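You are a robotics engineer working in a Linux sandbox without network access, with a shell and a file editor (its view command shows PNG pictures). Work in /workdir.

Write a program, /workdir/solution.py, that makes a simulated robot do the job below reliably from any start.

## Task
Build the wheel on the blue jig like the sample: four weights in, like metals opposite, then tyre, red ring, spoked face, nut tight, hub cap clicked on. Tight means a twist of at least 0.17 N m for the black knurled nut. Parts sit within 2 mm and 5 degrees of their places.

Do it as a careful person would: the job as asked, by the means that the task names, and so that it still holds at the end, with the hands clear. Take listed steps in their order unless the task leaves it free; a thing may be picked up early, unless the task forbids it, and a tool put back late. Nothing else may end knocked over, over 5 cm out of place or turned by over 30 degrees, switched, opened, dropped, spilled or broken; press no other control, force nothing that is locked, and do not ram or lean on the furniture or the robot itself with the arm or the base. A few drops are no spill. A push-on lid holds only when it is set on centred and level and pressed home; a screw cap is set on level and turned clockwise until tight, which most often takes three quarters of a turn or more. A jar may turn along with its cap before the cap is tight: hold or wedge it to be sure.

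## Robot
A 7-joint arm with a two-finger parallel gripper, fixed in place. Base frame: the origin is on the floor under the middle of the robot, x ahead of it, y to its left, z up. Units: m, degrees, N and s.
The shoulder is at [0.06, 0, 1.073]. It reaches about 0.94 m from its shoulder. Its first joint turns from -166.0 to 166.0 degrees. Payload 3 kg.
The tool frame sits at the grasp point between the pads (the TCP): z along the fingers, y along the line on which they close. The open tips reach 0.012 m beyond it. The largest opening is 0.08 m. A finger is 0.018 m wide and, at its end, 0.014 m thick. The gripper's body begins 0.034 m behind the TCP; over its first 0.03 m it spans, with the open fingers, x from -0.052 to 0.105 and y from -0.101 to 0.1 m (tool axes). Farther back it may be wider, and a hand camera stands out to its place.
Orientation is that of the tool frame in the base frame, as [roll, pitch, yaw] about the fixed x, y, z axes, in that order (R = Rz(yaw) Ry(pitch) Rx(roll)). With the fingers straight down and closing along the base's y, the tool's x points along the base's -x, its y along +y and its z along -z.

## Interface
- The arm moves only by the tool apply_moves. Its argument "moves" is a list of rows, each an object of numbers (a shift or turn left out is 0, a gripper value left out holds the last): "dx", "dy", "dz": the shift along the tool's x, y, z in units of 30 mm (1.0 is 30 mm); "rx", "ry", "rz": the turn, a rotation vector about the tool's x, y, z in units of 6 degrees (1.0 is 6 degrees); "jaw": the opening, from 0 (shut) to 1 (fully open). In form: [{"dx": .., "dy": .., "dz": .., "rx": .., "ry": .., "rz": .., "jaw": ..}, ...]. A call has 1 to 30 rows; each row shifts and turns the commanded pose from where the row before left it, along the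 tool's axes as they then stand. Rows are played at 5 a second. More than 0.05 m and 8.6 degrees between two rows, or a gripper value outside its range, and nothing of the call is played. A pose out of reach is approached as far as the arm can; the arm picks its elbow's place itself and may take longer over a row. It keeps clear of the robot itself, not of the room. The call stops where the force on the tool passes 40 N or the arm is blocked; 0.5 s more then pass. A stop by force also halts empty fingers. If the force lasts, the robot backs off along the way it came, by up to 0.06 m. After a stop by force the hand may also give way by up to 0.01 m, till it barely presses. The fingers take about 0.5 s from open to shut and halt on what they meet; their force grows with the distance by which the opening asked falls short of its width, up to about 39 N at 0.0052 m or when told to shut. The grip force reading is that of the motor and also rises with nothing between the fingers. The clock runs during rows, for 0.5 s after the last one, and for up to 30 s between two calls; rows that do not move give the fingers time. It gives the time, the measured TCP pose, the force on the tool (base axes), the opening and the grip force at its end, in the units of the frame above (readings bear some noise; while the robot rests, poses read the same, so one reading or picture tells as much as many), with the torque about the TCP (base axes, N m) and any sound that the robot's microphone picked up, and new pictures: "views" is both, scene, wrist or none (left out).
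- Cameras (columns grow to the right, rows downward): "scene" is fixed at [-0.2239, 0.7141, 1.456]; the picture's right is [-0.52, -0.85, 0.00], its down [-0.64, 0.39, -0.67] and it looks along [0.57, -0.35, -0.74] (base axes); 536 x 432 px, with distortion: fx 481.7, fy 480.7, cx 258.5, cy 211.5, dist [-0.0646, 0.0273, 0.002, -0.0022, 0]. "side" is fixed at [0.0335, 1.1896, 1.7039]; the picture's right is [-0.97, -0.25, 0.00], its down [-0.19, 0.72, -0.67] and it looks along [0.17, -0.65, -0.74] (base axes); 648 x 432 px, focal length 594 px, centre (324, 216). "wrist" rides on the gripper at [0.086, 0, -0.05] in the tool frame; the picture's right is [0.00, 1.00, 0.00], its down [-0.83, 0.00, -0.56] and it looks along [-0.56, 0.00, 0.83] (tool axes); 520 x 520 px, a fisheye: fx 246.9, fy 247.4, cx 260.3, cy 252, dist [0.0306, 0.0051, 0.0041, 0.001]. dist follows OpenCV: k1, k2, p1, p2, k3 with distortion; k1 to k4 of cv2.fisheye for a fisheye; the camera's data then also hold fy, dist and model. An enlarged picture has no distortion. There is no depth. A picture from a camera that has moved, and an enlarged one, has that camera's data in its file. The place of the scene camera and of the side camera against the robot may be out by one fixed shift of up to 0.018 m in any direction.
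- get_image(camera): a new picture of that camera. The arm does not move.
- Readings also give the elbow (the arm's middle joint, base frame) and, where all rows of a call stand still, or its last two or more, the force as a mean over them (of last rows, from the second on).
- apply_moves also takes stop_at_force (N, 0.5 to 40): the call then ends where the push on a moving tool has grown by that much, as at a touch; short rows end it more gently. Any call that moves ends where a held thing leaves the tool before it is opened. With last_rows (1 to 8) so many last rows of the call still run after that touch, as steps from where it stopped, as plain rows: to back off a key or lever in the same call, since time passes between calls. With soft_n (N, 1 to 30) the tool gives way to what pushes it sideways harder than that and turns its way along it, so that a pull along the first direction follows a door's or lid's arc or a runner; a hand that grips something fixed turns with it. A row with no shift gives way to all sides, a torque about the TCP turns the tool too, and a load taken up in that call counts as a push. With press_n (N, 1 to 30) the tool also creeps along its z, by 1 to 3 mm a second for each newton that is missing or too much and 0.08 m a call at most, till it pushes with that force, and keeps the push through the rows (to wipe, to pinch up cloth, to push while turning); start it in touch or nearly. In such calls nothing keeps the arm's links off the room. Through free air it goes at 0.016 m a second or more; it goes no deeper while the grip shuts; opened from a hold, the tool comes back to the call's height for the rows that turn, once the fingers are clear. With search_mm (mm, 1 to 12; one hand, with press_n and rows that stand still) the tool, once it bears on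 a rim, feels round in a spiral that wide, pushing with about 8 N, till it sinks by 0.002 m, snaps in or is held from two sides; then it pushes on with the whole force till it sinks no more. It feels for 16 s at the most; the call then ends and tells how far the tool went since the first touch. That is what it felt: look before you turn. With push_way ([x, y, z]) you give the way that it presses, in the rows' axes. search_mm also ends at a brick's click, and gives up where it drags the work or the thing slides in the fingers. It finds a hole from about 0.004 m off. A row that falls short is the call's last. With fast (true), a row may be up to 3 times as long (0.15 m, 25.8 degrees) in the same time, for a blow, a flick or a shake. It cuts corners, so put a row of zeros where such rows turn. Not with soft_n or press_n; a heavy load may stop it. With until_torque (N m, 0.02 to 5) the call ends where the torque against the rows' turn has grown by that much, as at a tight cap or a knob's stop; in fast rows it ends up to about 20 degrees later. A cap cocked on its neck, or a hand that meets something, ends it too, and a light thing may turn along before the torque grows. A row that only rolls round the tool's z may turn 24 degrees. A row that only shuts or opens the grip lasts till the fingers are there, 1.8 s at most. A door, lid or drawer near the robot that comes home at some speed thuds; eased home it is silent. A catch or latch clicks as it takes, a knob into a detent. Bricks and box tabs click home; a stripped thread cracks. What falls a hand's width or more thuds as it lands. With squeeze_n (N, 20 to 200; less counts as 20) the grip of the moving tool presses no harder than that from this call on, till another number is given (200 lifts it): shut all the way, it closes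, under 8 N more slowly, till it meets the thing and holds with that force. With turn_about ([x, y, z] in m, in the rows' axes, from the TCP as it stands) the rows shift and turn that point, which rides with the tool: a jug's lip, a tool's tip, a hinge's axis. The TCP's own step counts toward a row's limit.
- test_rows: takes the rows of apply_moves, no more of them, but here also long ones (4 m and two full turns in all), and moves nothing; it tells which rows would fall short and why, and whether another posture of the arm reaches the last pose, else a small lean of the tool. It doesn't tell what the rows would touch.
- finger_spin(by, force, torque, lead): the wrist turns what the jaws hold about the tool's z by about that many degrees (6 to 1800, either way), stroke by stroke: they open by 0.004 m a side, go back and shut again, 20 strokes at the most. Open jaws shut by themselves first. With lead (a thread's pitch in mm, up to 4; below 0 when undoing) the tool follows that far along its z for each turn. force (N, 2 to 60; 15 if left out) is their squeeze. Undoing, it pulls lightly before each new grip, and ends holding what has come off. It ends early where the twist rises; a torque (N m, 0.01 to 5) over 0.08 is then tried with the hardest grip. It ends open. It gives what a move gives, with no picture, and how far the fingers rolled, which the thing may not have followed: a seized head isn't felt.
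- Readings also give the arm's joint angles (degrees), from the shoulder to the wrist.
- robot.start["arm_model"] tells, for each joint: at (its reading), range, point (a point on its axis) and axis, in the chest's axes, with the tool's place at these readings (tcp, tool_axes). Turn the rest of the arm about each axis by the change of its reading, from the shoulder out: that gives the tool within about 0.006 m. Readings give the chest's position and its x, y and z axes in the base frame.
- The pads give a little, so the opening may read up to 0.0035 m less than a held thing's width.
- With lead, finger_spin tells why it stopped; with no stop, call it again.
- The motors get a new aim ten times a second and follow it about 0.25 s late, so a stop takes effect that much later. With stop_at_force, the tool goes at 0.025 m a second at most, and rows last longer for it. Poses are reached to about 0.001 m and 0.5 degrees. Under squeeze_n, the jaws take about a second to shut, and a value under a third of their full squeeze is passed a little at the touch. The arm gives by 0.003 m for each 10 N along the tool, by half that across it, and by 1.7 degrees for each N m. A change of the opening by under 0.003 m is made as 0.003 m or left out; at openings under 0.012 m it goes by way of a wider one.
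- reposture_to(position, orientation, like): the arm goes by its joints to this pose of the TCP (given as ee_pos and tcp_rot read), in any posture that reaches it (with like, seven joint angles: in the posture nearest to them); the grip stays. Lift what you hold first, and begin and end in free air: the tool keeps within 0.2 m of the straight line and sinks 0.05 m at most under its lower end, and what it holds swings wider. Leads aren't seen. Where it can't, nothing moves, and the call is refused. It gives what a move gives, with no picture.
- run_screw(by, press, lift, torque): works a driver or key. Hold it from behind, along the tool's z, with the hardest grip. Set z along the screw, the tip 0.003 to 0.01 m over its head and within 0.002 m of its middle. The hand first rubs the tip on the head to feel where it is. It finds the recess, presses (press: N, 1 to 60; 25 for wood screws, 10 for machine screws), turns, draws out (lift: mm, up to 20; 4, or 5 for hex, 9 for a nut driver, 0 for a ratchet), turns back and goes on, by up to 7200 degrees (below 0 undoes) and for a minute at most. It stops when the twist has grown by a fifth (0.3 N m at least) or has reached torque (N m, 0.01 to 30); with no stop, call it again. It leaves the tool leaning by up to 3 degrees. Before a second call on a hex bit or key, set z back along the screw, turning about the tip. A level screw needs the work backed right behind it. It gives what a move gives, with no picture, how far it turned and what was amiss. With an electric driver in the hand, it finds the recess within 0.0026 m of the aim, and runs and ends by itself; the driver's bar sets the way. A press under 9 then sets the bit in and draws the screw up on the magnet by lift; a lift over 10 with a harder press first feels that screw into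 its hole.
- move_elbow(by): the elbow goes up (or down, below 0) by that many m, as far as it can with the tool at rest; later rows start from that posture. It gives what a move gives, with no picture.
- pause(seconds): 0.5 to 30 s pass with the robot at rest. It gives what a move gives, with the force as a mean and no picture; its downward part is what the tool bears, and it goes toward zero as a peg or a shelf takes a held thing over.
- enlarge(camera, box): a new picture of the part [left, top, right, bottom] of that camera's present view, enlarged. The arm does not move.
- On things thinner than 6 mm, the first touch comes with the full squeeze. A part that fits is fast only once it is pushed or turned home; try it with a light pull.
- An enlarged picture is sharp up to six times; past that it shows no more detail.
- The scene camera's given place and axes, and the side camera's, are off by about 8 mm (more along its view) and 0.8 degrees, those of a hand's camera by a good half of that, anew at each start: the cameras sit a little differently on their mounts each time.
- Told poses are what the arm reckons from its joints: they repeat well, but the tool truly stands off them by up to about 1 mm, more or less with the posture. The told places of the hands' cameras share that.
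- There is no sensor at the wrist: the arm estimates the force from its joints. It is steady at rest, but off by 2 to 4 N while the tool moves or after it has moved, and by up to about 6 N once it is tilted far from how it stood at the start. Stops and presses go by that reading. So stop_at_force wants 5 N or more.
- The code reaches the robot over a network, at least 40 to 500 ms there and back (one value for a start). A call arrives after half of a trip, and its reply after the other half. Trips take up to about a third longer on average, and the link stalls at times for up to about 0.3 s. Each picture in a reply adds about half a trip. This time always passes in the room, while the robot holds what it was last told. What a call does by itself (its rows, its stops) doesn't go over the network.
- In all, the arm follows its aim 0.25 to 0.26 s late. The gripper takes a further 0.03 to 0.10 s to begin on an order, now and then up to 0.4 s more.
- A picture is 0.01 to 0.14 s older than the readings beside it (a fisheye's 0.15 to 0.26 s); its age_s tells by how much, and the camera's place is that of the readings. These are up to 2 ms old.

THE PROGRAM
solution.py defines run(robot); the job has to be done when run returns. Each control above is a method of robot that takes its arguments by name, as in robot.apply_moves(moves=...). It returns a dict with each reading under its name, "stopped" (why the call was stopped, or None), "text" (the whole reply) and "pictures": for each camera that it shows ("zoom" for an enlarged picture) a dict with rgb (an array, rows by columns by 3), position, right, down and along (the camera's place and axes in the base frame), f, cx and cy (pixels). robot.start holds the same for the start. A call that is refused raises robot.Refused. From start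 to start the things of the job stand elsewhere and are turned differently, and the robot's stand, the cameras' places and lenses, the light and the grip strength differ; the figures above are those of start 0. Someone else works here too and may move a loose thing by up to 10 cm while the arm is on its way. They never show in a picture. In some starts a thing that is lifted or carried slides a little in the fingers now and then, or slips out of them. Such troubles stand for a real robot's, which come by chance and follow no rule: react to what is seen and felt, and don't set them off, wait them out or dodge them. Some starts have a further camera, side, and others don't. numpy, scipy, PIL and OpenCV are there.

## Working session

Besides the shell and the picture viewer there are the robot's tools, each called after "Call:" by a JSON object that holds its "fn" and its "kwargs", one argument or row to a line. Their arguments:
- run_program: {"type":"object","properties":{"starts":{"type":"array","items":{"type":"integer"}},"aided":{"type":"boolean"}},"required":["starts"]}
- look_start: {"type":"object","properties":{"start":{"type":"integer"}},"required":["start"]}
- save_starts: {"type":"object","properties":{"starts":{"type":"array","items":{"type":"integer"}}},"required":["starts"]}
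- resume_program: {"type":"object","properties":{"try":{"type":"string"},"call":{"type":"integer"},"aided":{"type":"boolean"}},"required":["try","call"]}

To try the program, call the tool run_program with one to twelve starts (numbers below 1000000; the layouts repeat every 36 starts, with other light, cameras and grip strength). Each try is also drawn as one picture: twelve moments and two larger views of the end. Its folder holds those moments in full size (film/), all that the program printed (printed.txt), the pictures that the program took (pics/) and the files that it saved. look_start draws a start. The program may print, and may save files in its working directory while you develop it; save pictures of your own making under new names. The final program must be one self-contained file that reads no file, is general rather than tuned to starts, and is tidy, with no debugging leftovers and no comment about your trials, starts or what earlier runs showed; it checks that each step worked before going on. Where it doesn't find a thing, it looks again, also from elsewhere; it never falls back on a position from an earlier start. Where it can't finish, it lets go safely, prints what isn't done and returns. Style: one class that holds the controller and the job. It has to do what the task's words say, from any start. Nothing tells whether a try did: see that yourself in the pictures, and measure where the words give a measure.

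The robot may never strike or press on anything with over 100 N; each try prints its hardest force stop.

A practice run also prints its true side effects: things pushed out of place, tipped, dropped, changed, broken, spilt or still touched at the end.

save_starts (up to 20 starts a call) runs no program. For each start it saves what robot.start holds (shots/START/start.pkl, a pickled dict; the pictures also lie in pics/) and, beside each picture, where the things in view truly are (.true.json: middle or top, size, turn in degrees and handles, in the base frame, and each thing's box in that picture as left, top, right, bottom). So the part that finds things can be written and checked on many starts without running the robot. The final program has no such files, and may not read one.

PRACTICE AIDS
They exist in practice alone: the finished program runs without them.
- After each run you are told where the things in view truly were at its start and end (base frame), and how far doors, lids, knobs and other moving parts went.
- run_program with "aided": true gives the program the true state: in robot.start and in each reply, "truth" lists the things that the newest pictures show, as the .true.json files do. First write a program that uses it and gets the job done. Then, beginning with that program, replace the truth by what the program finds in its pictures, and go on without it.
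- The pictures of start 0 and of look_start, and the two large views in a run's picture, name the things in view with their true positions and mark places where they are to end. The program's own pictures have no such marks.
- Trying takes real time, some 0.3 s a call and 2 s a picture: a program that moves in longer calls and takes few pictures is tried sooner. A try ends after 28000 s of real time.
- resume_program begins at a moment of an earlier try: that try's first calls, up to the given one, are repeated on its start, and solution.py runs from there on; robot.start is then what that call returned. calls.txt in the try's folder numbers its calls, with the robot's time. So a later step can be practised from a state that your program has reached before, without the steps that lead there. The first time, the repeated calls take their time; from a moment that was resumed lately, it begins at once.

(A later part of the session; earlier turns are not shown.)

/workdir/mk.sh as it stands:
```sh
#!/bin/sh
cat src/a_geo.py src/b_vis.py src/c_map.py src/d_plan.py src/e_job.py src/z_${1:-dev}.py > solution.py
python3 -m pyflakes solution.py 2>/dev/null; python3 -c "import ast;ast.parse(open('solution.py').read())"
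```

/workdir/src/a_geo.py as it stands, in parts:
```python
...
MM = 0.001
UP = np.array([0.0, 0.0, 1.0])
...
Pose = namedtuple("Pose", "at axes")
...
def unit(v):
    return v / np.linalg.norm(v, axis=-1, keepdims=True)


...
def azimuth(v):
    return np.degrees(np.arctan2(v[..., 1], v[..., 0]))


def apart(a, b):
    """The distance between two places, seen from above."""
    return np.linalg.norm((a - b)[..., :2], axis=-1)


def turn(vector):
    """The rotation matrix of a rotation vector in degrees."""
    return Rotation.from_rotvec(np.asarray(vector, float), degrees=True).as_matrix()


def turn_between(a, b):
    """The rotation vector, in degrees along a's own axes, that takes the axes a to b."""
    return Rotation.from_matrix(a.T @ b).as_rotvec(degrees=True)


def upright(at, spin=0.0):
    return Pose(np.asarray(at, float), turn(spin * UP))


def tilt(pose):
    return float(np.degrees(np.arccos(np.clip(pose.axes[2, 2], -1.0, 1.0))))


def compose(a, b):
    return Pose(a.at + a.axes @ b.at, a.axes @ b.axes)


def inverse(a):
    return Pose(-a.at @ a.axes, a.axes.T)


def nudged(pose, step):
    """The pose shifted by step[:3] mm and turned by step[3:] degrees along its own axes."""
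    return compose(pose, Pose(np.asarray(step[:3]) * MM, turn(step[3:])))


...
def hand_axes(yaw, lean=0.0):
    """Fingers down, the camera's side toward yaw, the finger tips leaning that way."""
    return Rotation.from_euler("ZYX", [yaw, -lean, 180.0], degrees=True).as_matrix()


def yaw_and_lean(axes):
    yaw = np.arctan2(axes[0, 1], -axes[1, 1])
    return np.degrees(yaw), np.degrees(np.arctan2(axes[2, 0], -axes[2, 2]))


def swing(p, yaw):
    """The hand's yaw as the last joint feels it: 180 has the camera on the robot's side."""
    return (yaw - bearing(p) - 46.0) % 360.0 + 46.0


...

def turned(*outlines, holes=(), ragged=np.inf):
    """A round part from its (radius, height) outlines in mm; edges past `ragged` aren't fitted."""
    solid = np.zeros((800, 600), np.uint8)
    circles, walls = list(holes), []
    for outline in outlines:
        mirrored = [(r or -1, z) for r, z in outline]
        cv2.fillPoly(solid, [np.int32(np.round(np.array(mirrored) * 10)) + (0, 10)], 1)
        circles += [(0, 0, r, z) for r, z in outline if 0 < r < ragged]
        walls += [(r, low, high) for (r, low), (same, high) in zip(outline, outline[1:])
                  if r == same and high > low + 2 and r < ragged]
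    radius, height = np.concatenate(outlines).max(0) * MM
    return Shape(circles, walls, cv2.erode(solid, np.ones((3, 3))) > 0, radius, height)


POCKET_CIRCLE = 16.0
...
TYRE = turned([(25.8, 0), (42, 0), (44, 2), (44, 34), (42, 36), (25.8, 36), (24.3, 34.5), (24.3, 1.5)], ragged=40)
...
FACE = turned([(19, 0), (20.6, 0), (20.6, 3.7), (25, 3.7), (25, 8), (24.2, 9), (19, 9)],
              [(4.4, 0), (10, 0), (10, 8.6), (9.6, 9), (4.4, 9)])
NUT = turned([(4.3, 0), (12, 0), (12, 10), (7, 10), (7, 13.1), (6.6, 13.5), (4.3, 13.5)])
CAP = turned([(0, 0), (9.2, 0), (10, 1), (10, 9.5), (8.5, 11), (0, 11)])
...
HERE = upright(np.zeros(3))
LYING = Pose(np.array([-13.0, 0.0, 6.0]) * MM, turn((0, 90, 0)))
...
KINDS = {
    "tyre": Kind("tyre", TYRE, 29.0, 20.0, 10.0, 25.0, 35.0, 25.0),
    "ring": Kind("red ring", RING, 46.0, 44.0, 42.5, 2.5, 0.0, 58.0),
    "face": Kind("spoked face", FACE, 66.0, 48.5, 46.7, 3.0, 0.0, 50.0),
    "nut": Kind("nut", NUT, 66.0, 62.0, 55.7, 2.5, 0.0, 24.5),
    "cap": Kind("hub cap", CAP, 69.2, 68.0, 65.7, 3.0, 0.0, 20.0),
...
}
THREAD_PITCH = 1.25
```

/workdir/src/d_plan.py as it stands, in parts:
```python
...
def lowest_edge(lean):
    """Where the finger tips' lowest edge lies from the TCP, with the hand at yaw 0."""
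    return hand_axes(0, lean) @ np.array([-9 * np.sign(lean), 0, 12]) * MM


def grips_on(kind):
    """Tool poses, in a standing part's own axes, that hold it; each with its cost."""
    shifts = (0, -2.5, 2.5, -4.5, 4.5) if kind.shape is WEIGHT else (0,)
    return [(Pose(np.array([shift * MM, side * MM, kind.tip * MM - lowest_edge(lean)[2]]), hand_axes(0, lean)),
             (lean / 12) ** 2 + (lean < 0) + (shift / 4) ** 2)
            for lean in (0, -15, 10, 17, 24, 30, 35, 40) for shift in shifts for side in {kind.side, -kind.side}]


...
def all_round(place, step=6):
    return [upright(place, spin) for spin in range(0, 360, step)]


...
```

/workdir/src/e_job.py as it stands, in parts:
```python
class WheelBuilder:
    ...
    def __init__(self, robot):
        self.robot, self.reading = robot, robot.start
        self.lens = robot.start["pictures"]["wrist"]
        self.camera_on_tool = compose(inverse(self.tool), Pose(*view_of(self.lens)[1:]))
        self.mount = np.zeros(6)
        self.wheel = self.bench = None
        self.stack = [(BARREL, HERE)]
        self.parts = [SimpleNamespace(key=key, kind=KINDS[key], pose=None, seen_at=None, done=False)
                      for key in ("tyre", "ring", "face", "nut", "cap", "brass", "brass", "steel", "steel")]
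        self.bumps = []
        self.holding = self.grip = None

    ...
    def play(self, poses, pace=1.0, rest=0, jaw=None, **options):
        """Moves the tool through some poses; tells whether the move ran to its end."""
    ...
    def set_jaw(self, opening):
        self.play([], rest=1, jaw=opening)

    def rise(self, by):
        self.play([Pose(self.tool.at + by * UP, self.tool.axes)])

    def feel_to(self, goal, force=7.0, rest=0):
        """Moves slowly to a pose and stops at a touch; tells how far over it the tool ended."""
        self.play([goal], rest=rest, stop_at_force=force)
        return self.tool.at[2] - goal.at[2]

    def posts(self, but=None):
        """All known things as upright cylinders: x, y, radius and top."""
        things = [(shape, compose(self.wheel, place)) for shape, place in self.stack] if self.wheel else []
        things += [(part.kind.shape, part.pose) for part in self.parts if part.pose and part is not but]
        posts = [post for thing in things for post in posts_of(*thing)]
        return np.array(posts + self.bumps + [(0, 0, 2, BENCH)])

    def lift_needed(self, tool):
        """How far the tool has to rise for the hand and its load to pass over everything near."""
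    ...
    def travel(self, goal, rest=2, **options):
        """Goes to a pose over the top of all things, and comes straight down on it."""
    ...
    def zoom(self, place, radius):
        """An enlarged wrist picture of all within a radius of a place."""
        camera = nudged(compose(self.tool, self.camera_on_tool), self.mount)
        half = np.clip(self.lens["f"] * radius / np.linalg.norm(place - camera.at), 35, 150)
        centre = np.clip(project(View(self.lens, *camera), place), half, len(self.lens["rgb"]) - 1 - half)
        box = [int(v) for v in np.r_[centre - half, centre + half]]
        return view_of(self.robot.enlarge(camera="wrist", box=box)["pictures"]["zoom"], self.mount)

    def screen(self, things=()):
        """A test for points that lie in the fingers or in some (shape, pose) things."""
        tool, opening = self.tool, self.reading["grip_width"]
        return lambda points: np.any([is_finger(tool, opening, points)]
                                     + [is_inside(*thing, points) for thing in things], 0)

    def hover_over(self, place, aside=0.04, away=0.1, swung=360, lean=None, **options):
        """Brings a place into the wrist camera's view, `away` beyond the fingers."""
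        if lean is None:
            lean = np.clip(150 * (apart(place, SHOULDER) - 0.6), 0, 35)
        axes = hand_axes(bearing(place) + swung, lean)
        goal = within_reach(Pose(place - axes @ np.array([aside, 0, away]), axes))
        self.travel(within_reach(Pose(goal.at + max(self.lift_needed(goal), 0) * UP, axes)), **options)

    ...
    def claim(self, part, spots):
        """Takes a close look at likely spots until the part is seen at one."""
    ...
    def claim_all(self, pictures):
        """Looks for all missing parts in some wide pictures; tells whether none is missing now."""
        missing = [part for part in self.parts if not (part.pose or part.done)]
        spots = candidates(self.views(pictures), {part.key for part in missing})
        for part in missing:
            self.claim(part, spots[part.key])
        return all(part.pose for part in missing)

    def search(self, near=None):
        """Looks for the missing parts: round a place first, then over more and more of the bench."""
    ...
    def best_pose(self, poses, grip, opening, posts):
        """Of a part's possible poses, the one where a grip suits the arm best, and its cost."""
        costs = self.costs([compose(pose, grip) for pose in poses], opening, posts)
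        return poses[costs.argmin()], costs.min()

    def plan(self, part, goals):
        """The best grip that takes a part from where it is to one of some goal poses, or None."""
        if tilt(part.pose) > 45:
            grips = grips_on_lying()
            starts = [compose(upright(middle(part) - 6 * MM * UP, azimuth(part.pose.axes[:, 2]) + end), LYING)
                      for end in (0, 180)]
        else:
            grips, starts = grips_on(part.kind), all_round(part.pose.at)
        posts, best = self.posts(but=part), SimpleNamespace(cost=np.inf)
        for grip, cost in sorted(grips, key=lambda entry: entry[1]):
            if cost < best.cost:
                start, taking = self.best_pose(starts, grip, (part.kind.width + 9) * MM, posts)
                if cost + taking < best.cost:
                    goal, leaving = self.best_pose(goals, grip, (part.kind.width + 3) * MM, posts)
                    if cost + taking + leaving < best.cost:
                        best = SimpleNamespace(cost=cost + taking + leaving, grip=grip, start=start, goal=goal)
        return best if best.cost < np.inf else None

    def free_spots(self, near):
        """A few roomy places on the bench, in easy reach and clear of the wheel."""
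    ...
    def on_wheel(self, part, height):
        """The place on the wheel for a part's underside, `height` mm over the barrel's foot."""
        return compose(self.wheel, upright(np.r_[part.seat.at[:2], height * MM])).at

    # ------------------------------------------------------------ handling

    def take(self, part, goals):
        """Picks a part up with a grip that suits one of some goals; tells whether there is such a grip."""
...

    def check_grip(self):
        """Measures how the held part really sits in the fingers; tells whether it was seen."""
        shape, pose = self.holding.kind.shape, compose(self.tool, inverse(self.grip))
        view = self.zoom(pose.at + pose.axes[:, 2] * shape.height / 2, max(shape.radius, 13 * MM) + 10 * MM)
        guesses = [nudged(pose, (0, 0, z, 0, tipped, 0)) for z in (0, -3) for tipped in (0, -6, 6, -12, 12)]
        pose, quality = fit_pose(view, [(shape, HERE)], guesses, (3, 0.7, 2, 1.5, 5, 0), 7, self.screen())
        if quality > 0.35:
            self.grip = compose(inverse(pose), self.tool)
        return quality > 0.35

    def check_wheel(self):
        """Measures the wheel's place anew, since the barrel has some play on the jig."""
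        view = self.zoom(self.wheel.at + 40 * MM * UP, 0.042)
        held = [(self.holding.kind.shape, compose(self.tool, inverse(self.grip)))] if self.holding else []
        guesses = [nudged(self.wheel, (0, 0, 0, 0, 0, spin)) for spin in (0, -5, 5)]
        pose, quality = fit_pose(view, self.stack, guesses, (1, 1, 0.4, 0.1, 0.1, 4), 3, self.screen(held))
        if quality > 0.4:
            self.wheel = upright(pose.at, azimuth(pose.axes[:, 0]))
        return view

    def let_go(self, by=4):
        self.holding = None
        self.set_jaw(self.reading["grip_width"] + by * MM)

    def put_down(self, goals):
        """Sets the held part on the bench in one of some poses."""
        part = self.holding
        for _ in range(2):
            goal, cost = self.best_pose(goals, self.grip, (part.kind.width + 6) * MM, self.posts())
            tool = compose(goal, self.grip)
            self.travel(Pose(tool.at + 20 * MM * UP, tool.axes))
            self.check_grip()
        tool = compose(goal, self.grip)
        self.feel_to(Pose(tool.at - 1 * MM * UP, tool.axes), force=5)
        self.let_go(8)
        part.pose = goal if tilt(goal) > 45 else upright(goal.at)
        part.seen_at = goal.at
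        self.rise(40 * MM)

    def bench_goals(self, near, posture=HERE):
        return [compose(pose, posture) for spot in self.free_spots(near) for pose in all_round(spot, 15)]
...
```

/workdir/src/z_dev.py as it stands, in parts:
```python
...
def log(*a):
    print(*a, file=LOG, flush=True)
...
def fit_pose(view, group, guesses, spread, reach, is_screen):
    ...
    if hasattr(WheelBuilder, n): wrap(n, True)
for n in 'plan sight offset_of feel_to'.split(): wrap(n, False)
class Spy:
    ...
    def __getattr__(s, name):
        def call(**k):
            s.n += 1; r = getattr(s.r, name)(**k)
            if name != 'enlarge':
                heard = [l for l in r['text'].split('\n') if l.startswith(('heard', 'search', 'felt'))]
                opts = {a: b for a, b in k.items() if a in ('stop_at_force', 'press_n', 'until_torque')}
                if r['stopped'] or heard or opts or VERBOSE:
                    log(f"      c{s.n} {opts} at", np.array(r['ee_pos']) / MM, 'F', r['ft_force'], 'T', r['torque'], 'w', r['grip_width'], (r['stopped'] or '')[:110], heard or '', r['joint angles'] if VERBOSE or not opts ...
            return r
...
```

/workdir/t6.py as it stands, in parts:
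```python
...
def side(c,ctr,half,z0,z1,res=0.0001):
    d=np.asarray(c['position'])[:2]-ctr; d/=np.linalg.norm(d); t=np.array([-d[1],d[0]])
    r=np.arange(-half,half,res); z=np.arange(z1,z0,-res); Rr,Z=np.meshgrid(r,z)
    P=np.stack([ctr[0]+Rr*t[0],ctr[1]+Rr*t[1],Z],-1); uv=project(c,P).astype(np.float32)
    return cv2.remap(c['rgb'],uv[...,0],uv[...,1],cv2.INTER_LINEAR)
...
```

```bash
cd /workdir && R=runs/013_start8; python3 mont.py tmp/m.jpg 4 400 $R/f018.jpg $R/f023.jpg $R/f020.jpg $R/f036.jpg $R/f040.jpg $R/f045.jpg $R/f051.jpg $R/f052.jpg 2>&1 | tail -3; cat mont.py; grep -E "offset_of|press|plan" runs/013_start4/log.txt
```

```text
import sys, cv2, numpy as np
def mont(files,out,cols=3,size=None):
    ims=[]
    for f in files:
        im=cv2.imread(f) if isinstance(f,str) else f
        if size: im=cv2.resize(im,(size,int(size*im.shape[0]/im.shape[1])),interpolation=cv2.INTER_AREA if size<im.shape[1] else cv2.INTER_CUBIC)
        if isinstance(f,str): cv2.putText(im,f.split('/')[-1][:-4],(4,16),0,0.5,(0,255,255),1)
        ims.append(im)
    H=max(i.shape[0] for i in ims); W=max(i.shape[1] for i in ims)
    rows=(len(ims)+cols-1)//cols
    M=np.zeros((rows*H,cols*W,3),np.uint8)
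    for k,im in enumerate(ims):
        M[k//cols*H:k//cols*H+im.shape[0],k%cols*W:k%cols*W+im.shape[1]]=im
    cv2.imwrite(out,M)
if __name__=='__main__':
    mont(sys.argv[4:],sys.argv[1],int(sys.argv[2]),int(sys.argv[3]) or None)
   plan brass  -> cost 2.0 lean 0 grip [ 0.  0. 28.] swings 302 299
   offset_of brass -> 0.9932 -0.1767 2.366 0.8353
   plan brass  -> cost 2.0 lean 0 grip [ 0.  0. 28.] swings 313 297
   offset_of brass -> 0.3882 -0.4367 0.3853 0.8004
   plan steel  -> cost 2.5 lean 0 grip [-2.5  0.  28. ] swings 308 208
   offset_of steel -> 0.3775 11.57 4.889 0.6333
   plan steel  -> cost 2.5 lean 0 grip [ 2.5  0.  28. ] swings 297 209
   offset_of steel -> 0.4454 -0.2532 0.06862 0.6824
   plan tyre  -> cost 6.7 lean 10 grip [  0.  -35.   38.4] swings 299 300
   offset_of tyre -> 0.3006 0.8474 0.2709 0.7518
   plan ring  -> cost 7.7 lean 0 grip [ 0.   0.  14.5] swings 300 301
   offset_of ring -> 0.09444 -0.5861 0.3172 0.7143
   plan face  -> cost 5.6 lean 0 grip [ 0.  0. 15.] swings 298 301
   offset_of face -> 0.3154 -0.9394 0.3987 0.7132
```

View /workdir/tmp/m.jpg

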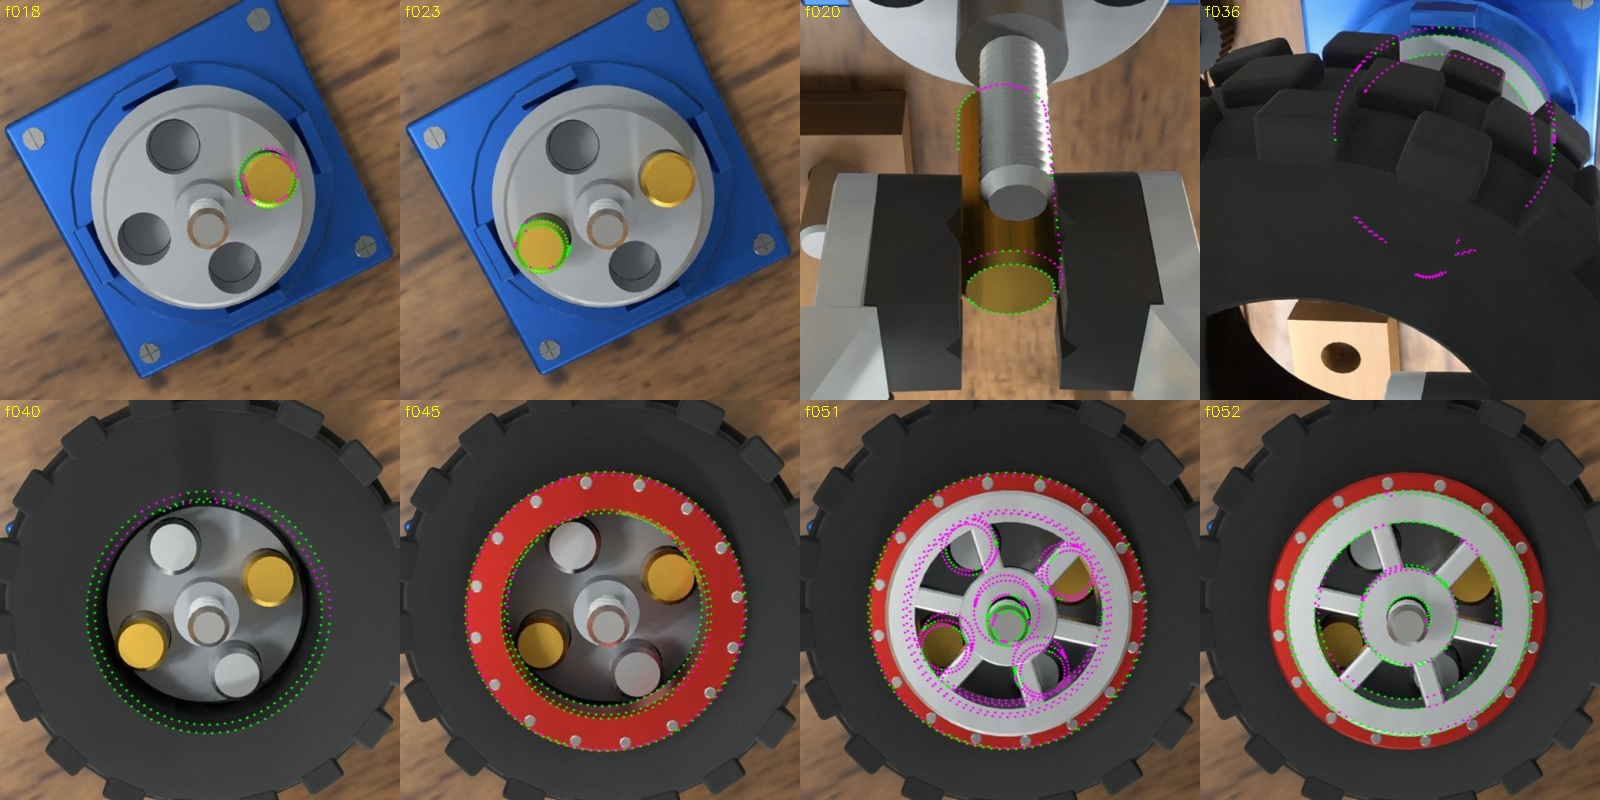

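```bash
cd /workdir && python3 - <<'EOF'
import re
s=open('src/a_geo.py').read()
s=s.replace('''def turned(*outlines, holes=(), ragged=np.inf):
    """A round part from its (radius, height) outlines in mm; edges past `ragged` aren't fitted."""
    solid = np.zeros((800, 600), np.uint8)
    circles, walls = list(holes), []
    for outline in outlines:
        mirrored = [(r or -1, z) for r, z in outline]
        cv2.fillPoly(solid, [np.int32(np.round(np.array(mirrored) * 10)) + (0, 10)], 1)
        circles''','''def turned(*outlines, holes=(), spokes=(), ragged=np.inf):
    """A round part from its (radius, height) outlines in mm; spokes and edges past `ragged` aren't fitted."""
    solid = np.zeros((800, 600), np.uint8)
    circles, walls = list(holes), []
    for outline in (*outlines, *spokes):
        mirrored = [(r or -1, z) for r, z in outline]
        cv2.fillPoly(solid, [np.int32(np.round(np.array(mirrored) * 10)) + (0, 10)], 1)
    for outline in outlines:
        circles''')
s=s.replace('''(10, 8.6), (9.6, 9), (4.4, 9)])''','''(10, 8.6), (9.6, 9), (4.4, 9)], spokes=[[(9, 2), (20, 2), (20, 6), (9, 6)]])''')
open('src/a_geo.py','w').write(s)

s=open('src/e_job.py').read()
a=s.index('    def check_grip(self):'); 
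s=s[:a]+'''    def check_grip(self):
        """Measures how the held part really sits in the fingers."""
        shape, pose = self.holding.kind.shape, compose(self.tool, inverse(self.grip))
        view = self.zoom(pose.at + pose.axes[:, 2] * shape.height / 2, max(shape.radius, 13 * MM) + 10 * MM)
        guesses = [nudged(pose, (0, 0, z, 0, tipped, 0)) for z in (0, -3) for tipped in (0, -6, 6, -12, 12)]
        pose, quality = fit_pose(view, [(shape, HERE)], guesses, (3, 0.7, 2, 1.5, 5, 0), 7, self.screen(self.built()))
        if quality > 0.35:
            self.grip = compose(inverse(pose), self.tool)

    def check_wheel(self):
        """Measures the wheel's place anew, past the held part: the barrel has some play on the jig."""
        view = self.zoom(self.wheel.at + 40 * MM * UP, 0.042)
        held = [(self.holding.kind.shape, compose(self.tool, inverse(self.grip)))]
        guesses = [nudged(self.wheel, (0, 0, 0, 0, 0, spin)) for spin in (0, -5, 5)]
        pose, quality = fit_pose(view, self.stack, guesses, (1, 1, 0.4, 0.1, 0.1, 4), 3, self.screen(held))
        if quality > 0.45:
            self.wheel = upright(pose.at, azimuth(pose.axes[:, 0]))

    def let_go(self, by=4):
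        self.holding = None
        self.set_jaw(self.reading["grip_width"] + by * MM)

    def put_down(self, goals):
        """Sets the held part on the bench in one of some poses."""
        part = self.holding
        for _ in range(2):
            goal, _ = self.best_pose(goals, self.grip, (part.kind.width + 6) * MM, self.posts())
            tool = compose(goal, self.grip)
            self.travel(Pose(tool.at + 20 * MM * UP, tool.axes))
            self.check_grip()
        tool = compose(goal, self.grip)
        self.feel_to(Pose(tool.at - 1 * MM * UP, tool.axes), force=5)
        self.let_go(8)
        part.pose = goal if tilt(goal) > 45 else upright(goal.at)
        part.seen_at = goal.at
        self.rise(40 * MM)

    def bench_goals(self, near, postures):
        return [compose(pose, posture) for spot in self.free_spots(near) for pose in all_round(spot, 15)
                for posture in postures]

    def set_aside(self, part):
        """Moves a part to a roomy place, standing it up if it lies on its side and the arm can do so there."""
        nearly_up = [nudged(HERE, (0, 0, 0.7, 0, tipped, 0)) for tipped in (-8, 8)]
        for postures in ([HERE],) if tilt(part.pose) < 45 else (nearly_up, [LYING]):
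            goals = self.bench_goals(part.pose.at, postures)
            if self.take(part, goals):
                return self.put_down(goals)
        raise RuntimeError(f"the hand can't get at the {part.kind.name}")

    def find(self, part):
        if not part.pose:
            self.search(part.seen_at)
        if not part.pose:
            raise RuntimeError(f"the {part.kind.name} wasn't found")

    def make_room(self, part):
        """Moves a part away in good time if the growing wheel would keep the hand from it."""
        self.find(part)
        later = [(other.kind.shape, compose(self.wheel, other.seat)) for other in self.parts[:self.parts.index(part)]]
        if apart(part.pose.at, self.wheel.at) < 0.16 and not self.plan(part, self.wheel_goals(part), later):
            self.set_aside(part)

    def fetch(self, part):
        """Picks a part up so that it can be put on the wheel, moving it elsewhere first if need be."""
        self.find(part)
        for _ in range(4):
            if tilt(part.pose) < 45 and self.take(part, self.wheel_goals(part)):
                return
            self.set_aside(part)
        raise RuntimeError(f"no grip takes the {part.kind.name} to the wheel")

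    # ------------------------------------------------------------ building

    def line_up(self, part):
        """Brings the held part just over its place; returns the tool's pose for letting it go."""
        kind = part.kind
        goal, _ = self.best_pose(self.wheel_goals(part), self.grip, (kind.width + 3) * MM, self.posts())
        over = (max(kind.entry, 66 * (kind.shape is TYRE)) + 12 - kind.release) * MM * UP
        tool, spin = compose(goal, self.grip), azimuth(goal.axes[:, 0])
        for _ in range(3):
            self.travel(Pose(tool.at + over, tool.axes))
            self.check_grip()
            self.check_wheel()
            before, tool = tool, compose(upright(self.on_wheel(part, kind.release), spin), self.grip)
            if np.linalg.norm(turn_between(before.axes, tool.axes)) < 3 and apart(before.at, tool.at) < 4 * MM:
                break
        return tool

    def insert(self, part):
        """Lowers the held part into its place, feeling for the way in where it catches."""
        kind = part.kind
        for _ in range(3):
            tool = self.line_up(part)
            self.play([Pose(tool.at + (kind.entry + 7 - kind.release) * MM * UP, tool.axes)])
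            self.feel_to(Pose(tool.at + (kind.entry + 2 - kind.release) * MM * UP, tool.axes))
            if self.feel_to(tool) < 1.5 * MM:
                return
            self.play([], rest=10, press_n=8, search_mm=3, push_way=(-UP @ self.tool.axes).tolist())
            if self.tool.at[2] - tool.at[2] < 1.5 * MM:
                return
        raise RuntimeError(f"the {kind.name} didn't go into its place")

    def press(self, height, opening, force):
        """Presses down with both finger tips, `opening` mm apart, on what ends `height` mm over the foot."""
        place, posts = self.wheel.at + (height + 4) * MM * UP, self.posts()
        choices = []
        for lean in (0, 10, 17, 24, 30, 36):
            grip = Pose(-lowest_edge(lean), hand_axes(0, lean))
            pose, cost = self.best_pose(all_round(place), grip, opening * MM, posts)
            choices.append((cost + (lean / 12) ** 2, compose(pose, grip)))
        tool = min(choices, key=lambda choice: choice[0])[1]
        self.travel(Pose(tool.at + 22 * MM * UP, tool.axes), rest=0, jaw=opening * MM)
        self.feel_to(Pose(tool.at - (5 + 0.4 * force) * MM * UP, tool.axes), force)
        self.rise(30 * MM)

    def longest_stroke(self, nut):
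        """Tool poses for the longest clockwise stroke round the seated nut, at most half a turn."""
        strokes = []
        for grip, cost in grips_on(nut.kind):
            tools = [compose(pose, grip) for pose in all_round(self.on_wheel(nut, nut.kind.seat), STROKE_STEP)]
            tools.sort(key=lambda tool: -swing(tool.at, yaw_and_lean(tool.axes)[0]))
            costs = self.costs(tools, (nut.kind.width + 7) * MM, self.posts())
            strokes += [(last - first - 2 * cost - costs[first:last].max() / 2, tools[first:last])
                        for first in range(len(tools) - 2) for last in range(first + 3, min(first + 24, len(tools)))]
        merit, stroke = max(strokes, key=lambda entry: entry[0])
        if merit == -np.inf:
            raise RuntimeError("the hand can't turn the nut")
        return stroke

    def screw_down(self, nut, height):
        """Turns the nut on the stud, `height` mm over its seat, stroke by stroke until it is tight."""
        stroke, opening = self.longest_stroke(nut), (nut.kind.width + 7) * MM
        drops = THREAD_PITCH * STROKE_STEP / 360 * np.arange(len(stroke))
        self.travel(Pose(stroke[0].at + height * MM * UP, stroke[0].axes), jaw=opening)
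        while height > -2 * THREAD_PITCH:
            poses = [Pose(tool.at + max(height - drop, 0) * MM * UP, tool.axes) for tool, drop in zip(stroke, drops)]
            self.set_jaw(0)
            free = self.play(poses[1:], until_torque=TIGHT)
            turned = int(np.argmin([np.linalg.norm(turn_between(pose.axes, self.tool.axes)) for pose in poses]))
            height -= drops[turned]
            log('stroke', free, turned, len(poses), height)
            self.set_jaw(opening)
            if not free and turned <= 3:
                self.experiment(poses)
                return
            self.play([Pose(tool.at + max(height, 0) * MM * UP, tool.axes) for tool in stroke[:turned + 1:3][::-1]], pace=3)
        raise RuntimeError("the nut doesn't get tight")

    def experiment(self, poses):
        global VERBOSE
        VERBOSE = True
        self.play(poses[:1], rest=2)
        self.set_jaw(0)
        for pose in poses[1:6]:
            for _ in range(2):
                tool = self.tool
                r = turn(-4 * UP); c = self.wheel.at
                self.play([Pose(c + r @ (tool.at - c), r @ tool.axes)], pace=0.3, rest=2)
        self.set_jaw(0.032)
        VERBOSE = False

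    def pose_on_wheel(self, part):
        """Where a part that was put on the wheel is, from a look from above and one from the side."""
        shape, seat = part.kind.shape, compose(self.wheel, part.seat)
        guesses = [nudged(seat, (0, 0, z, 0, 0, 0)) for z in (0, 4, 9, 14)]
        top, lines, feet = upright(shape.height * UP), 0, 0
        for swung, lean, aside in ((360, 30, 0.01), (270, 0, -0.02)):
            self.hover_over(self.wheel.at + 55 * MM * UP, aside, 0.08, swung, lean, jaw=0.08)
            view = self.zoom(compose(seat, top).at, max(shape.radius, 0.025) + 0.008)
            pose, quality = fit_pose(view, [(shape, HERE)], guesses, (3, 3, 2, 3, 3, 0), 4, self.screen(self.built()))
            if quality < 0.35:
                return None
            point = compose(pose, top).at
            across = np.eye(3) - np.outer(unit(point - view.at), unit(point - view.at))
            lines, feet = lines + across, feet + across @ point
        return compose(Pose(np.linalg.solve(lines, feet), pose.axes), inverse(top))

    def fit_part(self, part):
        """Puts a part on the wheel, or goes on with one that is there already, and checks how it sits."""
        kind = part.kind
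        if part.proud is None:
            self.fetch(part)
            self.insert(part)
            if part.key == "cap":
                self.feel_to(Pose(self.tool.at - 14 * MM * UP, self.tool.axes), 25)
            self.let_go()
            part.proud = kind.release - kind.seat
            self.rise(30 * MM)
        elif part.key == "tyre":
            self.press(kind.seat + TYRE.height / MM, 62, 20)
        elif part.key == "cap":
            self.press(kind.seat + CAP.height / MM, 0, 28)
        if part.key == "nut":
            self.screw_down(part, part.proud)
        pose = self.pose_on_wheel(part)
        if not pose:
            part.proud = None
            raise RuntimeError(f"the {kind.name} isn't on the wheel")
        miss = (pose.at - compose(self.wheel, part.seat).at) / MM
        log('MISS', part.key, miss, round(tilt(pose), 1))
        if np.abs(miss).max() > 1.8 or tilt(pose) > (8 if kind.shape.radius < 0.015 else 4):
            if part.key in ("tyre", "nut", "cap") and np.hypot(*miss[:2]) < 3:
                part.proud = miss[2]
            else:
                part.proud, part.pose = None, pose
            raise RuntimeError(f"the {kind.name} doesn't sit in its place")
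        self.stack.append((kind.shape, part.seat))
        part.done = True

    def free_hand(self):
        """Leaves the hand empty and over all things."""
        if self.holding:
            part = self.holding
            standing = tilt(compose(self.tool, inverse(self.grip))) < 45
            self.put_down(self.bench_goals(self.tool.at, [HERE if standing else LYING]))
        elif self.reading["grip_force"] > 5:
            self.let_go()
        self.rise(max(self.lift_needed(self.tool), 5 * MM))

    def persist(self, step, *what, tries=6):
        """Tries a step until it works."""
        for left in reversed(range(tries)):
            try:
                self.free_hand()
                return step(*what)
            except (RuntimeError, self.robot.Refused) as trouble:
                if not left:
                    raise
                print(f"Trying again: {trouble}")

    def build(self):
        try:
            self.persist(self.survey, tries=3)
            for part in self.parts[4:]:
                self.persist(self.make_room, part)
            for part in self.parts:
                self.persist(self.fit_part, part)
        except (RuntimeError, self.robot.Refused) as trouble:
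            print(f"Giving up: {trouble}")
        try:
            self.persist(self.rise, 50 * MM)
        except (RuntimeError, self.robot.Refused) as trouble:
            print(f"The hand may not be clear: {trouble}")
        left = [part.kind.name for part in self.parts if not part.done]
        print("Not done: " + ", ".join(left) if left else "The wheel is built.")
'''
s=s.replace('''        self.parts = [SimpleNamespace(key=key, kind=KINDS[key], pose=None, seen_at=None, done=False)
                      for key in ("tyre", "ring", "face", "nut", "cap", "brass", "brass", "steel", "steel")]
''','''        self.parts = [SimpleNamespace(key=key, kind=KINDS[key], seat=upright(np.r_[x, y, KINDS[key].seat] * MM),
                                      pose=None, seen_at=None, proud=None, done=False) for key, x, y in ORDER]
''')
s=s.replace('''    def posts(self, but=None):
        """All known things as upright cylinders: x, y, radius and top."""
        things = [(shape, compose(self.wheel, place)) for shape, place in self.stack] if self.wheel else []
        things += [''','''    def built(self):
        """The (shape, pose) of the barrel and of what is on it so far."""
        return [(shape, compose(self.wheel, place)) for shape, place in self.stack] if self.wheel else []

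    def posts(self, but=None, more=()):
        """All known things as upright cylinders: x, y, radius and top."""
        things = self.built() + list(more)
        things += [''')
s=s.replace('def plan(self, part, goals):','def plan(self, part, goals, more=()):').replace('self.posts(but=part), Simple','self.posts(part, more), Simple')
s=s.replace('''        for part in missing:
            self.claim(''','''        for part in sorted(missing, key=lambda part: -part.kind.shape.radius):
            self.claim(''')
s=s.replace('''missing = [part for part in self.parts if not (part.pose or part.done)]''','''missing = [part for part in self.parts if not part.pose and part.proud is None]''')
s=s.replace('''height * MM])).at
''','''height * MM])).at

    def wheel_goals(self, part):
        return all_round(self.on_wheel(part, part.kind.release), 3)
''')
s=s.replace("self.parts[:self.parts.index(part)]]","self.parts\n                 if other.kind.seat < part.kind.seat]")
open('src/e_job.py','w').write(s)

s=open('src/a_geo.py').read()
s=s.replace('THREAD_PITCH = 1.25\n','''ORDER = [("brass", POCKET_CIRCLE, 0), ("brass", -POCKET_CIRCLE, 0),
         ("steel", 0, POCKET_CIRCLE), ("steel", 0, -POCKET_CIRCLE),
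         ("tyre", 0, 0), ("ring", 0, 0), ("face", 0, 0), ("nut", 0, 0), ("cap", 0, 0)]
THREAD_PITCH = 1.25
STROKE_STEP = 8
TIGHT = 0.3
''')
open('src/a_geo.py','w').write(s)
s=open('src/z_dev.py').read()
s=s.replace("'plan sight offset_of feel_to'","'plan sight'").replace("('stop_at_force', 'press_n', 'until_torque')}","('press_n', 'until_torque') or a == 'stop_at_force' and b > 7}")
s=s.replace("r['joint angles'] if VERBOSE or not opts else ''","r['tcp_rot'] if VERBOSE or 'until_torque' in opts else '', r.get('heard', '')")
open('src/z_dev.py','w').write(s)
EOF
sh mk.sh
```

```text
(no output)
```

Call:
{"fn": "run_program", "kwargs": {
  "starts": [4,8,27,6]
}}

```text
start 4: the program ran to its end; ended at 467 s after 306 calls; force stops 0; side effects: none; picture: runs/014_start4/film.png
truly, at the start (base frame, m): brass wheel weight middle [0.075, 0.557, 0.763], turned 88.0 degrees; brass wheel weight middle [0.074, 0.677, 0.763], turned 148.0 degrees; steel wheel weight middle [0.09, 0.636, 0.763], turned -91.0 degrees; steel wheel weight middle [0.162, 0.665, 0.763], turned -160.0 degrees; knobbly crawler tyre middle [0.282, 0.552, 0.768], turned -35.0 degrees; red bead ring middle [0.111, 0.495, 0.754], turned -74.0 degrees; spoked wheel face middle [0.163, 0.608, 0.754], turned 0.0 degrees; black knurled nut middle [0.392, 0.463, 0.757], turned -76.0 degrees; yellow hub cap middle [0.393, 0.724, 0.755], turned -176.0 degrees; fresh cell middle [0.041, 0.75, 0.759], turned 0.0 degrees; fresh cell middle [0.06, 0.75, 0.759], turned 0.0 degrees; fresh cell middle [0.079, 0.75, 0.759], turned 0.0 degrees; cell tray middle [0.07, 0.75, 0.759], turned 0.0 degrees; fresh cell middle [0.098, 0.75, 0.759], turned 0.0 degrees
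truly, at the end (base frame, m): brass wheel weight middle [0.411, 0.619, 0.794], turned 53.0 degrees; brass wheel weight middle [0.379, 0.621, 0.794], turned 104.0 degrees; steel wheel weight middle [0.394, 0.604, 0.794], turned 140.0 degrees; steel wheel weight middle [0.396, 0.636, 0.794], turned 80.0 degrees; knobbly crawler tyre middle [0.394, 0.62, 0.794], turned -49.0 degrees; red bead ring middle [0.394, 0.621, 0.812], turned -102.0 degrees; spoked wheel face middle [0.395, 0.62, 0.816], turned -23.0 degrees; black knurled nut middle [0.395, 0.62, 0.827], turned -126.0 degrees; yellow hub cap middle [0.395, 0.62, 0.836], turned -119.0 degrees; grey rim barrel middle [0.395, 0.62, 0.799], turned -4.0 degrees; finished sample wheel middle [0.56, 0.67, 0.788], turned 0.0 degrees; sample sign middle [0.56, 0.575, 0.763], turned 0.0 degrees; wooden weight block middle [0.257, 0.658, 0.756], turned 0.0 degrees; steel parts dish middle [0.28, 0.785, 0.771], turned 0.0 degrees; parts scale tare button middle [0.555, 0.784, 0.769], slid to -0.0 (shut 0.0, open 0.002); parts scale middle [0.5, 0.87, 0.759], turned 0.0 degrees
truly, parts that move: brake knob turns from -120 (shut) to 120 (open) degrees: -0 at the start, -0 to -0 on the way, -0 at the end; top amber parts case right latch turns from 0 (shut) to 90 (open) degrees: -0 at the start, -0 to -0 on the way, -0 at the end; middle amber parts case right latch turns from 0 (shut) to 90 (open) degrees: -0 at the start, -0 to -0 on the way, -0 at the end; parts scale tare button slides from 0 (shut) to 2 (open) mm: -0 at the start, -0 to -0 on the way, -0 at the end
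The wheel is built.

start 8: the program ran to its end; ended at 608 s after 352 calls; force stops 0; side effects: none; picture: runs/014_start8/film.png
truly, at the start (base frame, m): brass wheel weight middle [0.21, 0.672, 0.763], turned -139.0 degrees; brass wheel weight middle [0.134, 0.513, 0.763], turned -141.0 degrees; steel wheel weight middle [0.187, 0.64, 0.763], turned 153.0 degrees; steel wheel weight middle [0.308, 0.708, 0.767], turned 0.0 degrees; knobbly crawler tyre middle [0.236, 0.543, 0.768], turned 10.0 degrees; red bead ring middle [0.064, 0.587, 0.754], turned -149.0 degrees; spoked wheel face middle [0.135, 0.705, 0.754], turned -25.0 degrees; black knurled nut middle [0.416, 0.745, 0.757], turned 15.0 degrees; yellow hub cap middle [0.427, 0.559, 0.755], turned -132.0 degrees
truly, at the end (base frame, m): brass wheel weight middle [0.411, 0.669, 0.794], turned -159.0 degrees; brass wheel weight middle [0.38, 0.671, 0.794], turned -164.0 degrees; steel wheel weight middle [0.394, 0.654, 0.794], turned 44.0 degrees; steel wheel weight middle [0.396, 0.686, 0.794], turned -52.0 degrees; knobbly crawler tyre middle [0.396, 0.67, 0.794], turned -2.0 degrees; red bead ring middle [0.396, 0.67, 0.812], turned 172.0 degrees; spoked wheel face middle [0.396, 0.67, 0.816], turned -56.0 degrees; black knurled nut middle [0.395, 0.67, 0.827], turned -121.0 degrees; yellow hub cap middle [0.395, 0.67, 0.836], turned -94.0 degrees; grey rim barrel middle [0.395, 0.67, 0.799], turned -4.0 degrees; finished sample wheel middle [0.56, 0.72, 0.788], turned 0.0 degrees; sample sign middle [0.56, 0.625, 0.763], turned 0.0 degrees; wooden weight block middle [0.257, 0.708, 0.756], turned 0.0 degrees; parts scale tare button middle [0.555, 0.834, 0.769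], slid to -0.0 (shut 0.0, open 0.002); steel parts dish middle [0.28, 0.835, 0.771], turned 0.0 degrees; parts scale middle [0.5, 0.92, 0.759], turned 0.0 degrees
truly, parts that move: brake knob turns from -120 (shut) to 120 (open) degrees: -0 at the start, -0 to -0 on the way, -0 at the end; parts scale tare button slides from 0 (shut) to 2 (open) mm: -0 at the start, -0 to -0 on the way, -0 at the end
Trying again: the nut doesn't get tight
The wheel is built.

start 27: the program ran to its end; ended at 534 s after 460 calls; force stops 0; side effects: none; picture: runs/014_start27/film.png
truly, at the start (base frame, m): brass wheel weight middle [0.312, 0.684, 0.763], turned 133.0 degrees; brass wheel weight middle [0.346, 0.623, 0.763], turned -21.0 degrees; steel wheel weight middle [0.381, 0.709, 0.763], turned 151.0 degrees; steel wheel weight middle [0.458, 0.758, 0.767], turned 0.0 degrees; knobbly crawler tyre middle [0.421, 0.629, 0.768], turned 5.0 degrees; red bead ring middle [0.273, 0.574, 0.754], turned -64.0 degrees; spoked wheel face middle [0.288, 0.749, 0.754], turned 60.0 degrees; black knurled nut middle [0.235, 0.68, 0.757], turned -94.0 degrees; yellow hub cap middle [0.374, 0.542, 0.755], turned -100.0 degrees
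truly, at the end (base frame, m): brass wheel weight middle [0.071, 0.664, 0.763], turned 154.0 degrees; brass wheel weight middle [0.346, 0.623, 0.763], turned -21.0 degrees; steel wheel weight middle [0.381, 0.709, 0.763], turned 151.0 degrees; steel wheel weight middle [0.458, 0.758, 0.767], turned 0.0 degrees; knobbly crawler tyre middle [0.421, 0.629, 0.768], turned 5.0 degrees; red bead ring middle [0.273, 0.574, 0.754], turned -64.0 degrees; spoked wheel face middle [0.288, 0.749, 0.754], turned 60.0 degrees; black knurled nut middle [0.235, 0.68, 0.757], turned -94.0 degrees; yellow hub cap middle [0.374, 0.542, 0.755], turned -100.0 degrees; fresh cell middle [0.192, 0.85, 0.759], turned 0.0 degrees; fresh cell middle [0.211, 0.85, 0.759], turned 0.0 degrees; cell tray middle [0.22, 0.85, 0.759], turned 0.0 degrees; fresh cell middle [0.229, 0.85, 0.759], turned 0.0 degrees; fresh cell middle [0.248, 0.85, 0.759], turned 0.0 degrees; transmitter middle [-0.12, 0.905, 0.846], turned -31.0 degrees; wooden weight block middle [0.407, 0.758, 0.756], turned 0.0 degrees
truly, parts that move: brake knob turns from -120 (shut) to 120 (open) degrees: -0 at the start, -0 to -0 on the way, -0 at the end; throttle rate knob turns from -120 (shut) to 120 (open) degrees: -0 at the start, -0 to -0 on the way, -0 at the end; steering rate knob turns from -120 (shut) to 120 (open) degrees: -0 at the start, -0 to -0 on the way, -0 at the end; throttle trim knob turns from -120 (shut) to 120 (open) degrees: -0 at the start, -0 to -0 on the way, -0 at the end; steering trim knob turns from -120 (shut) to 120 (open) degrees: -0 at the start, -0 to -0 on the way, -0 at the end; parts scale tare button slides from 0 (shut) to 2 (open) mm: -0 at the start, -0 to -0 on the way, -0 at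 the end
Trying again: no grip takes the brass weight to the wheel
Trying again: no grip takes the brass weight to the wheel
Trying again: no grip takes the brass weight to the wheel
Trying again: no grip takes the brass weight to the wheel
Trying again: no grip takes the brass weight to the wheel
Giving up: no grip takes the brass weight to the wheel
Not done: brass weight, brass weight, steel weight, steel weight, tyre, red ring, spoked face, nut, hub cap

start 6: the program ran to its end; ended at 758 s after 418 calls; force stops 0; side effects: none; picture: runs/014_start6/film.png
truly, at the start (base frame, m): brass wheel weight middle [0.043, 0.732, 0.763], turned 5.0 degrees; brass wheel weight middle [0.201, 0.483, 0.763], turned -30.0 degrees; steel wheel weight middle [0.227, 0.681, 0.756], turned -176.0 degrees; steel wheel weight middle [0.259, 0.489, 0.763], turned 69.0 degrees; knobbly crawler tyre middle [0.274, 0.568, 0.768], turned 2.0 degrees; red bead ring middle [0.083, 0.65, 0.754], turned -140.0 degrees; spoked wheel face middle [0.173, 0.558, 0.754], turned -16.0 degrees; black knurled nut middle [0.168, 0.803, 0.757], turned 101.0 degrees; yellow hub cap middle [0.511, 0.552, 0.755], turned -109.0 degrees
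truly, at the end (base frame, m): brass wheel weight middle [0.379, 0.671, 0.794], turned -18.0 degrees; brass wheel weight middle [0.411, 0.669, 0.794], turned -49.0 degrees; steel wheel weight middle [0.394, 0.654, 0.794], turned -141.0 degrees; steel wheel weight middle [0.397, 0.686, 0.794], turned -57.0 degrees; knobbly crawler tyre middle [0.396, 0.67, 0.794], turned -8.0 degrees; red bead ring middle [0.396, 0.67, 0.812], turned -173.0 degrees; spoked wheel face middle [0.396, 0.67, 0.816], turned -39.0 degrees; black knurled nut middle [0.395, 0.67, 0.827], turned 2.0 degrees; yellow hub cap middle [0.395, 0.67, 0.836], turned -94.0 degrees; grey rim barrel middle [0.395, 0.67, 0.799], turned -4.0 degrees; finished sample wheel middle [0.56, 0.72, 0.788], turned 0.0 degrees; sample sign middle [0.56, 0.625, 0.763], turned 0.0 degrees; wooden weight block middle [0.25, 0.722, 0.756], turned -3.0 degrees; parts scale tare button middle [0.555, 0.834, 0.769], slid to -0.0 (shut 0.0, open 0.002); steel parts dish middle [0.28, 0.835, 0.771], turned 0.0 degrees; parts scale middle [0.5, 0.92, 0.759], turned 0.0 degrees
truly, parts that move: brake knob turns from -120 (shut) to 120 (open) degrees: -0 at the start, -0 to -0 on the way, -0 at the end; parts scale tare button slides from 0 (shut) to 2 (open) mm: -0 at the start, -0 to -0 on the way, -0 at the end; throttle rate knob turns from -120 (shut) to 120 (open) degrees: -0 at the start, -0 to -0 on the way, -0 at the end; steering rate knob turns from -120 (shut) to 120 (open) degrees: -0 at the start, -0 to -0 on the way, -0 at the end; throttle trim knob turns from -120 (shut) to 120 (open) degrees: -0 at the start, -0 to -0 on the way, -0 at the end; steering trim knob turns from -120 (shut) to 120 (open) degrees: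 -0 at the start, -0 to -0 on the way, -0 at the end; steering wheel turns from 0 (shut) to 35 (open) degrees: -0 at the start, -0 to -0 on the way, -0 at the end; card flap turns from -15 (shut) to 120 (open) degrees: -0 at the start, -0 to -0 on the way, -0 at the end
Trying again: the steel weight is no longer where it was
Trying again: the steel weight is no longer where it was
Trying again: the steel weight is no longer where it was
Trying again: the nut doesn't sit in its place
The wheel is built.
```

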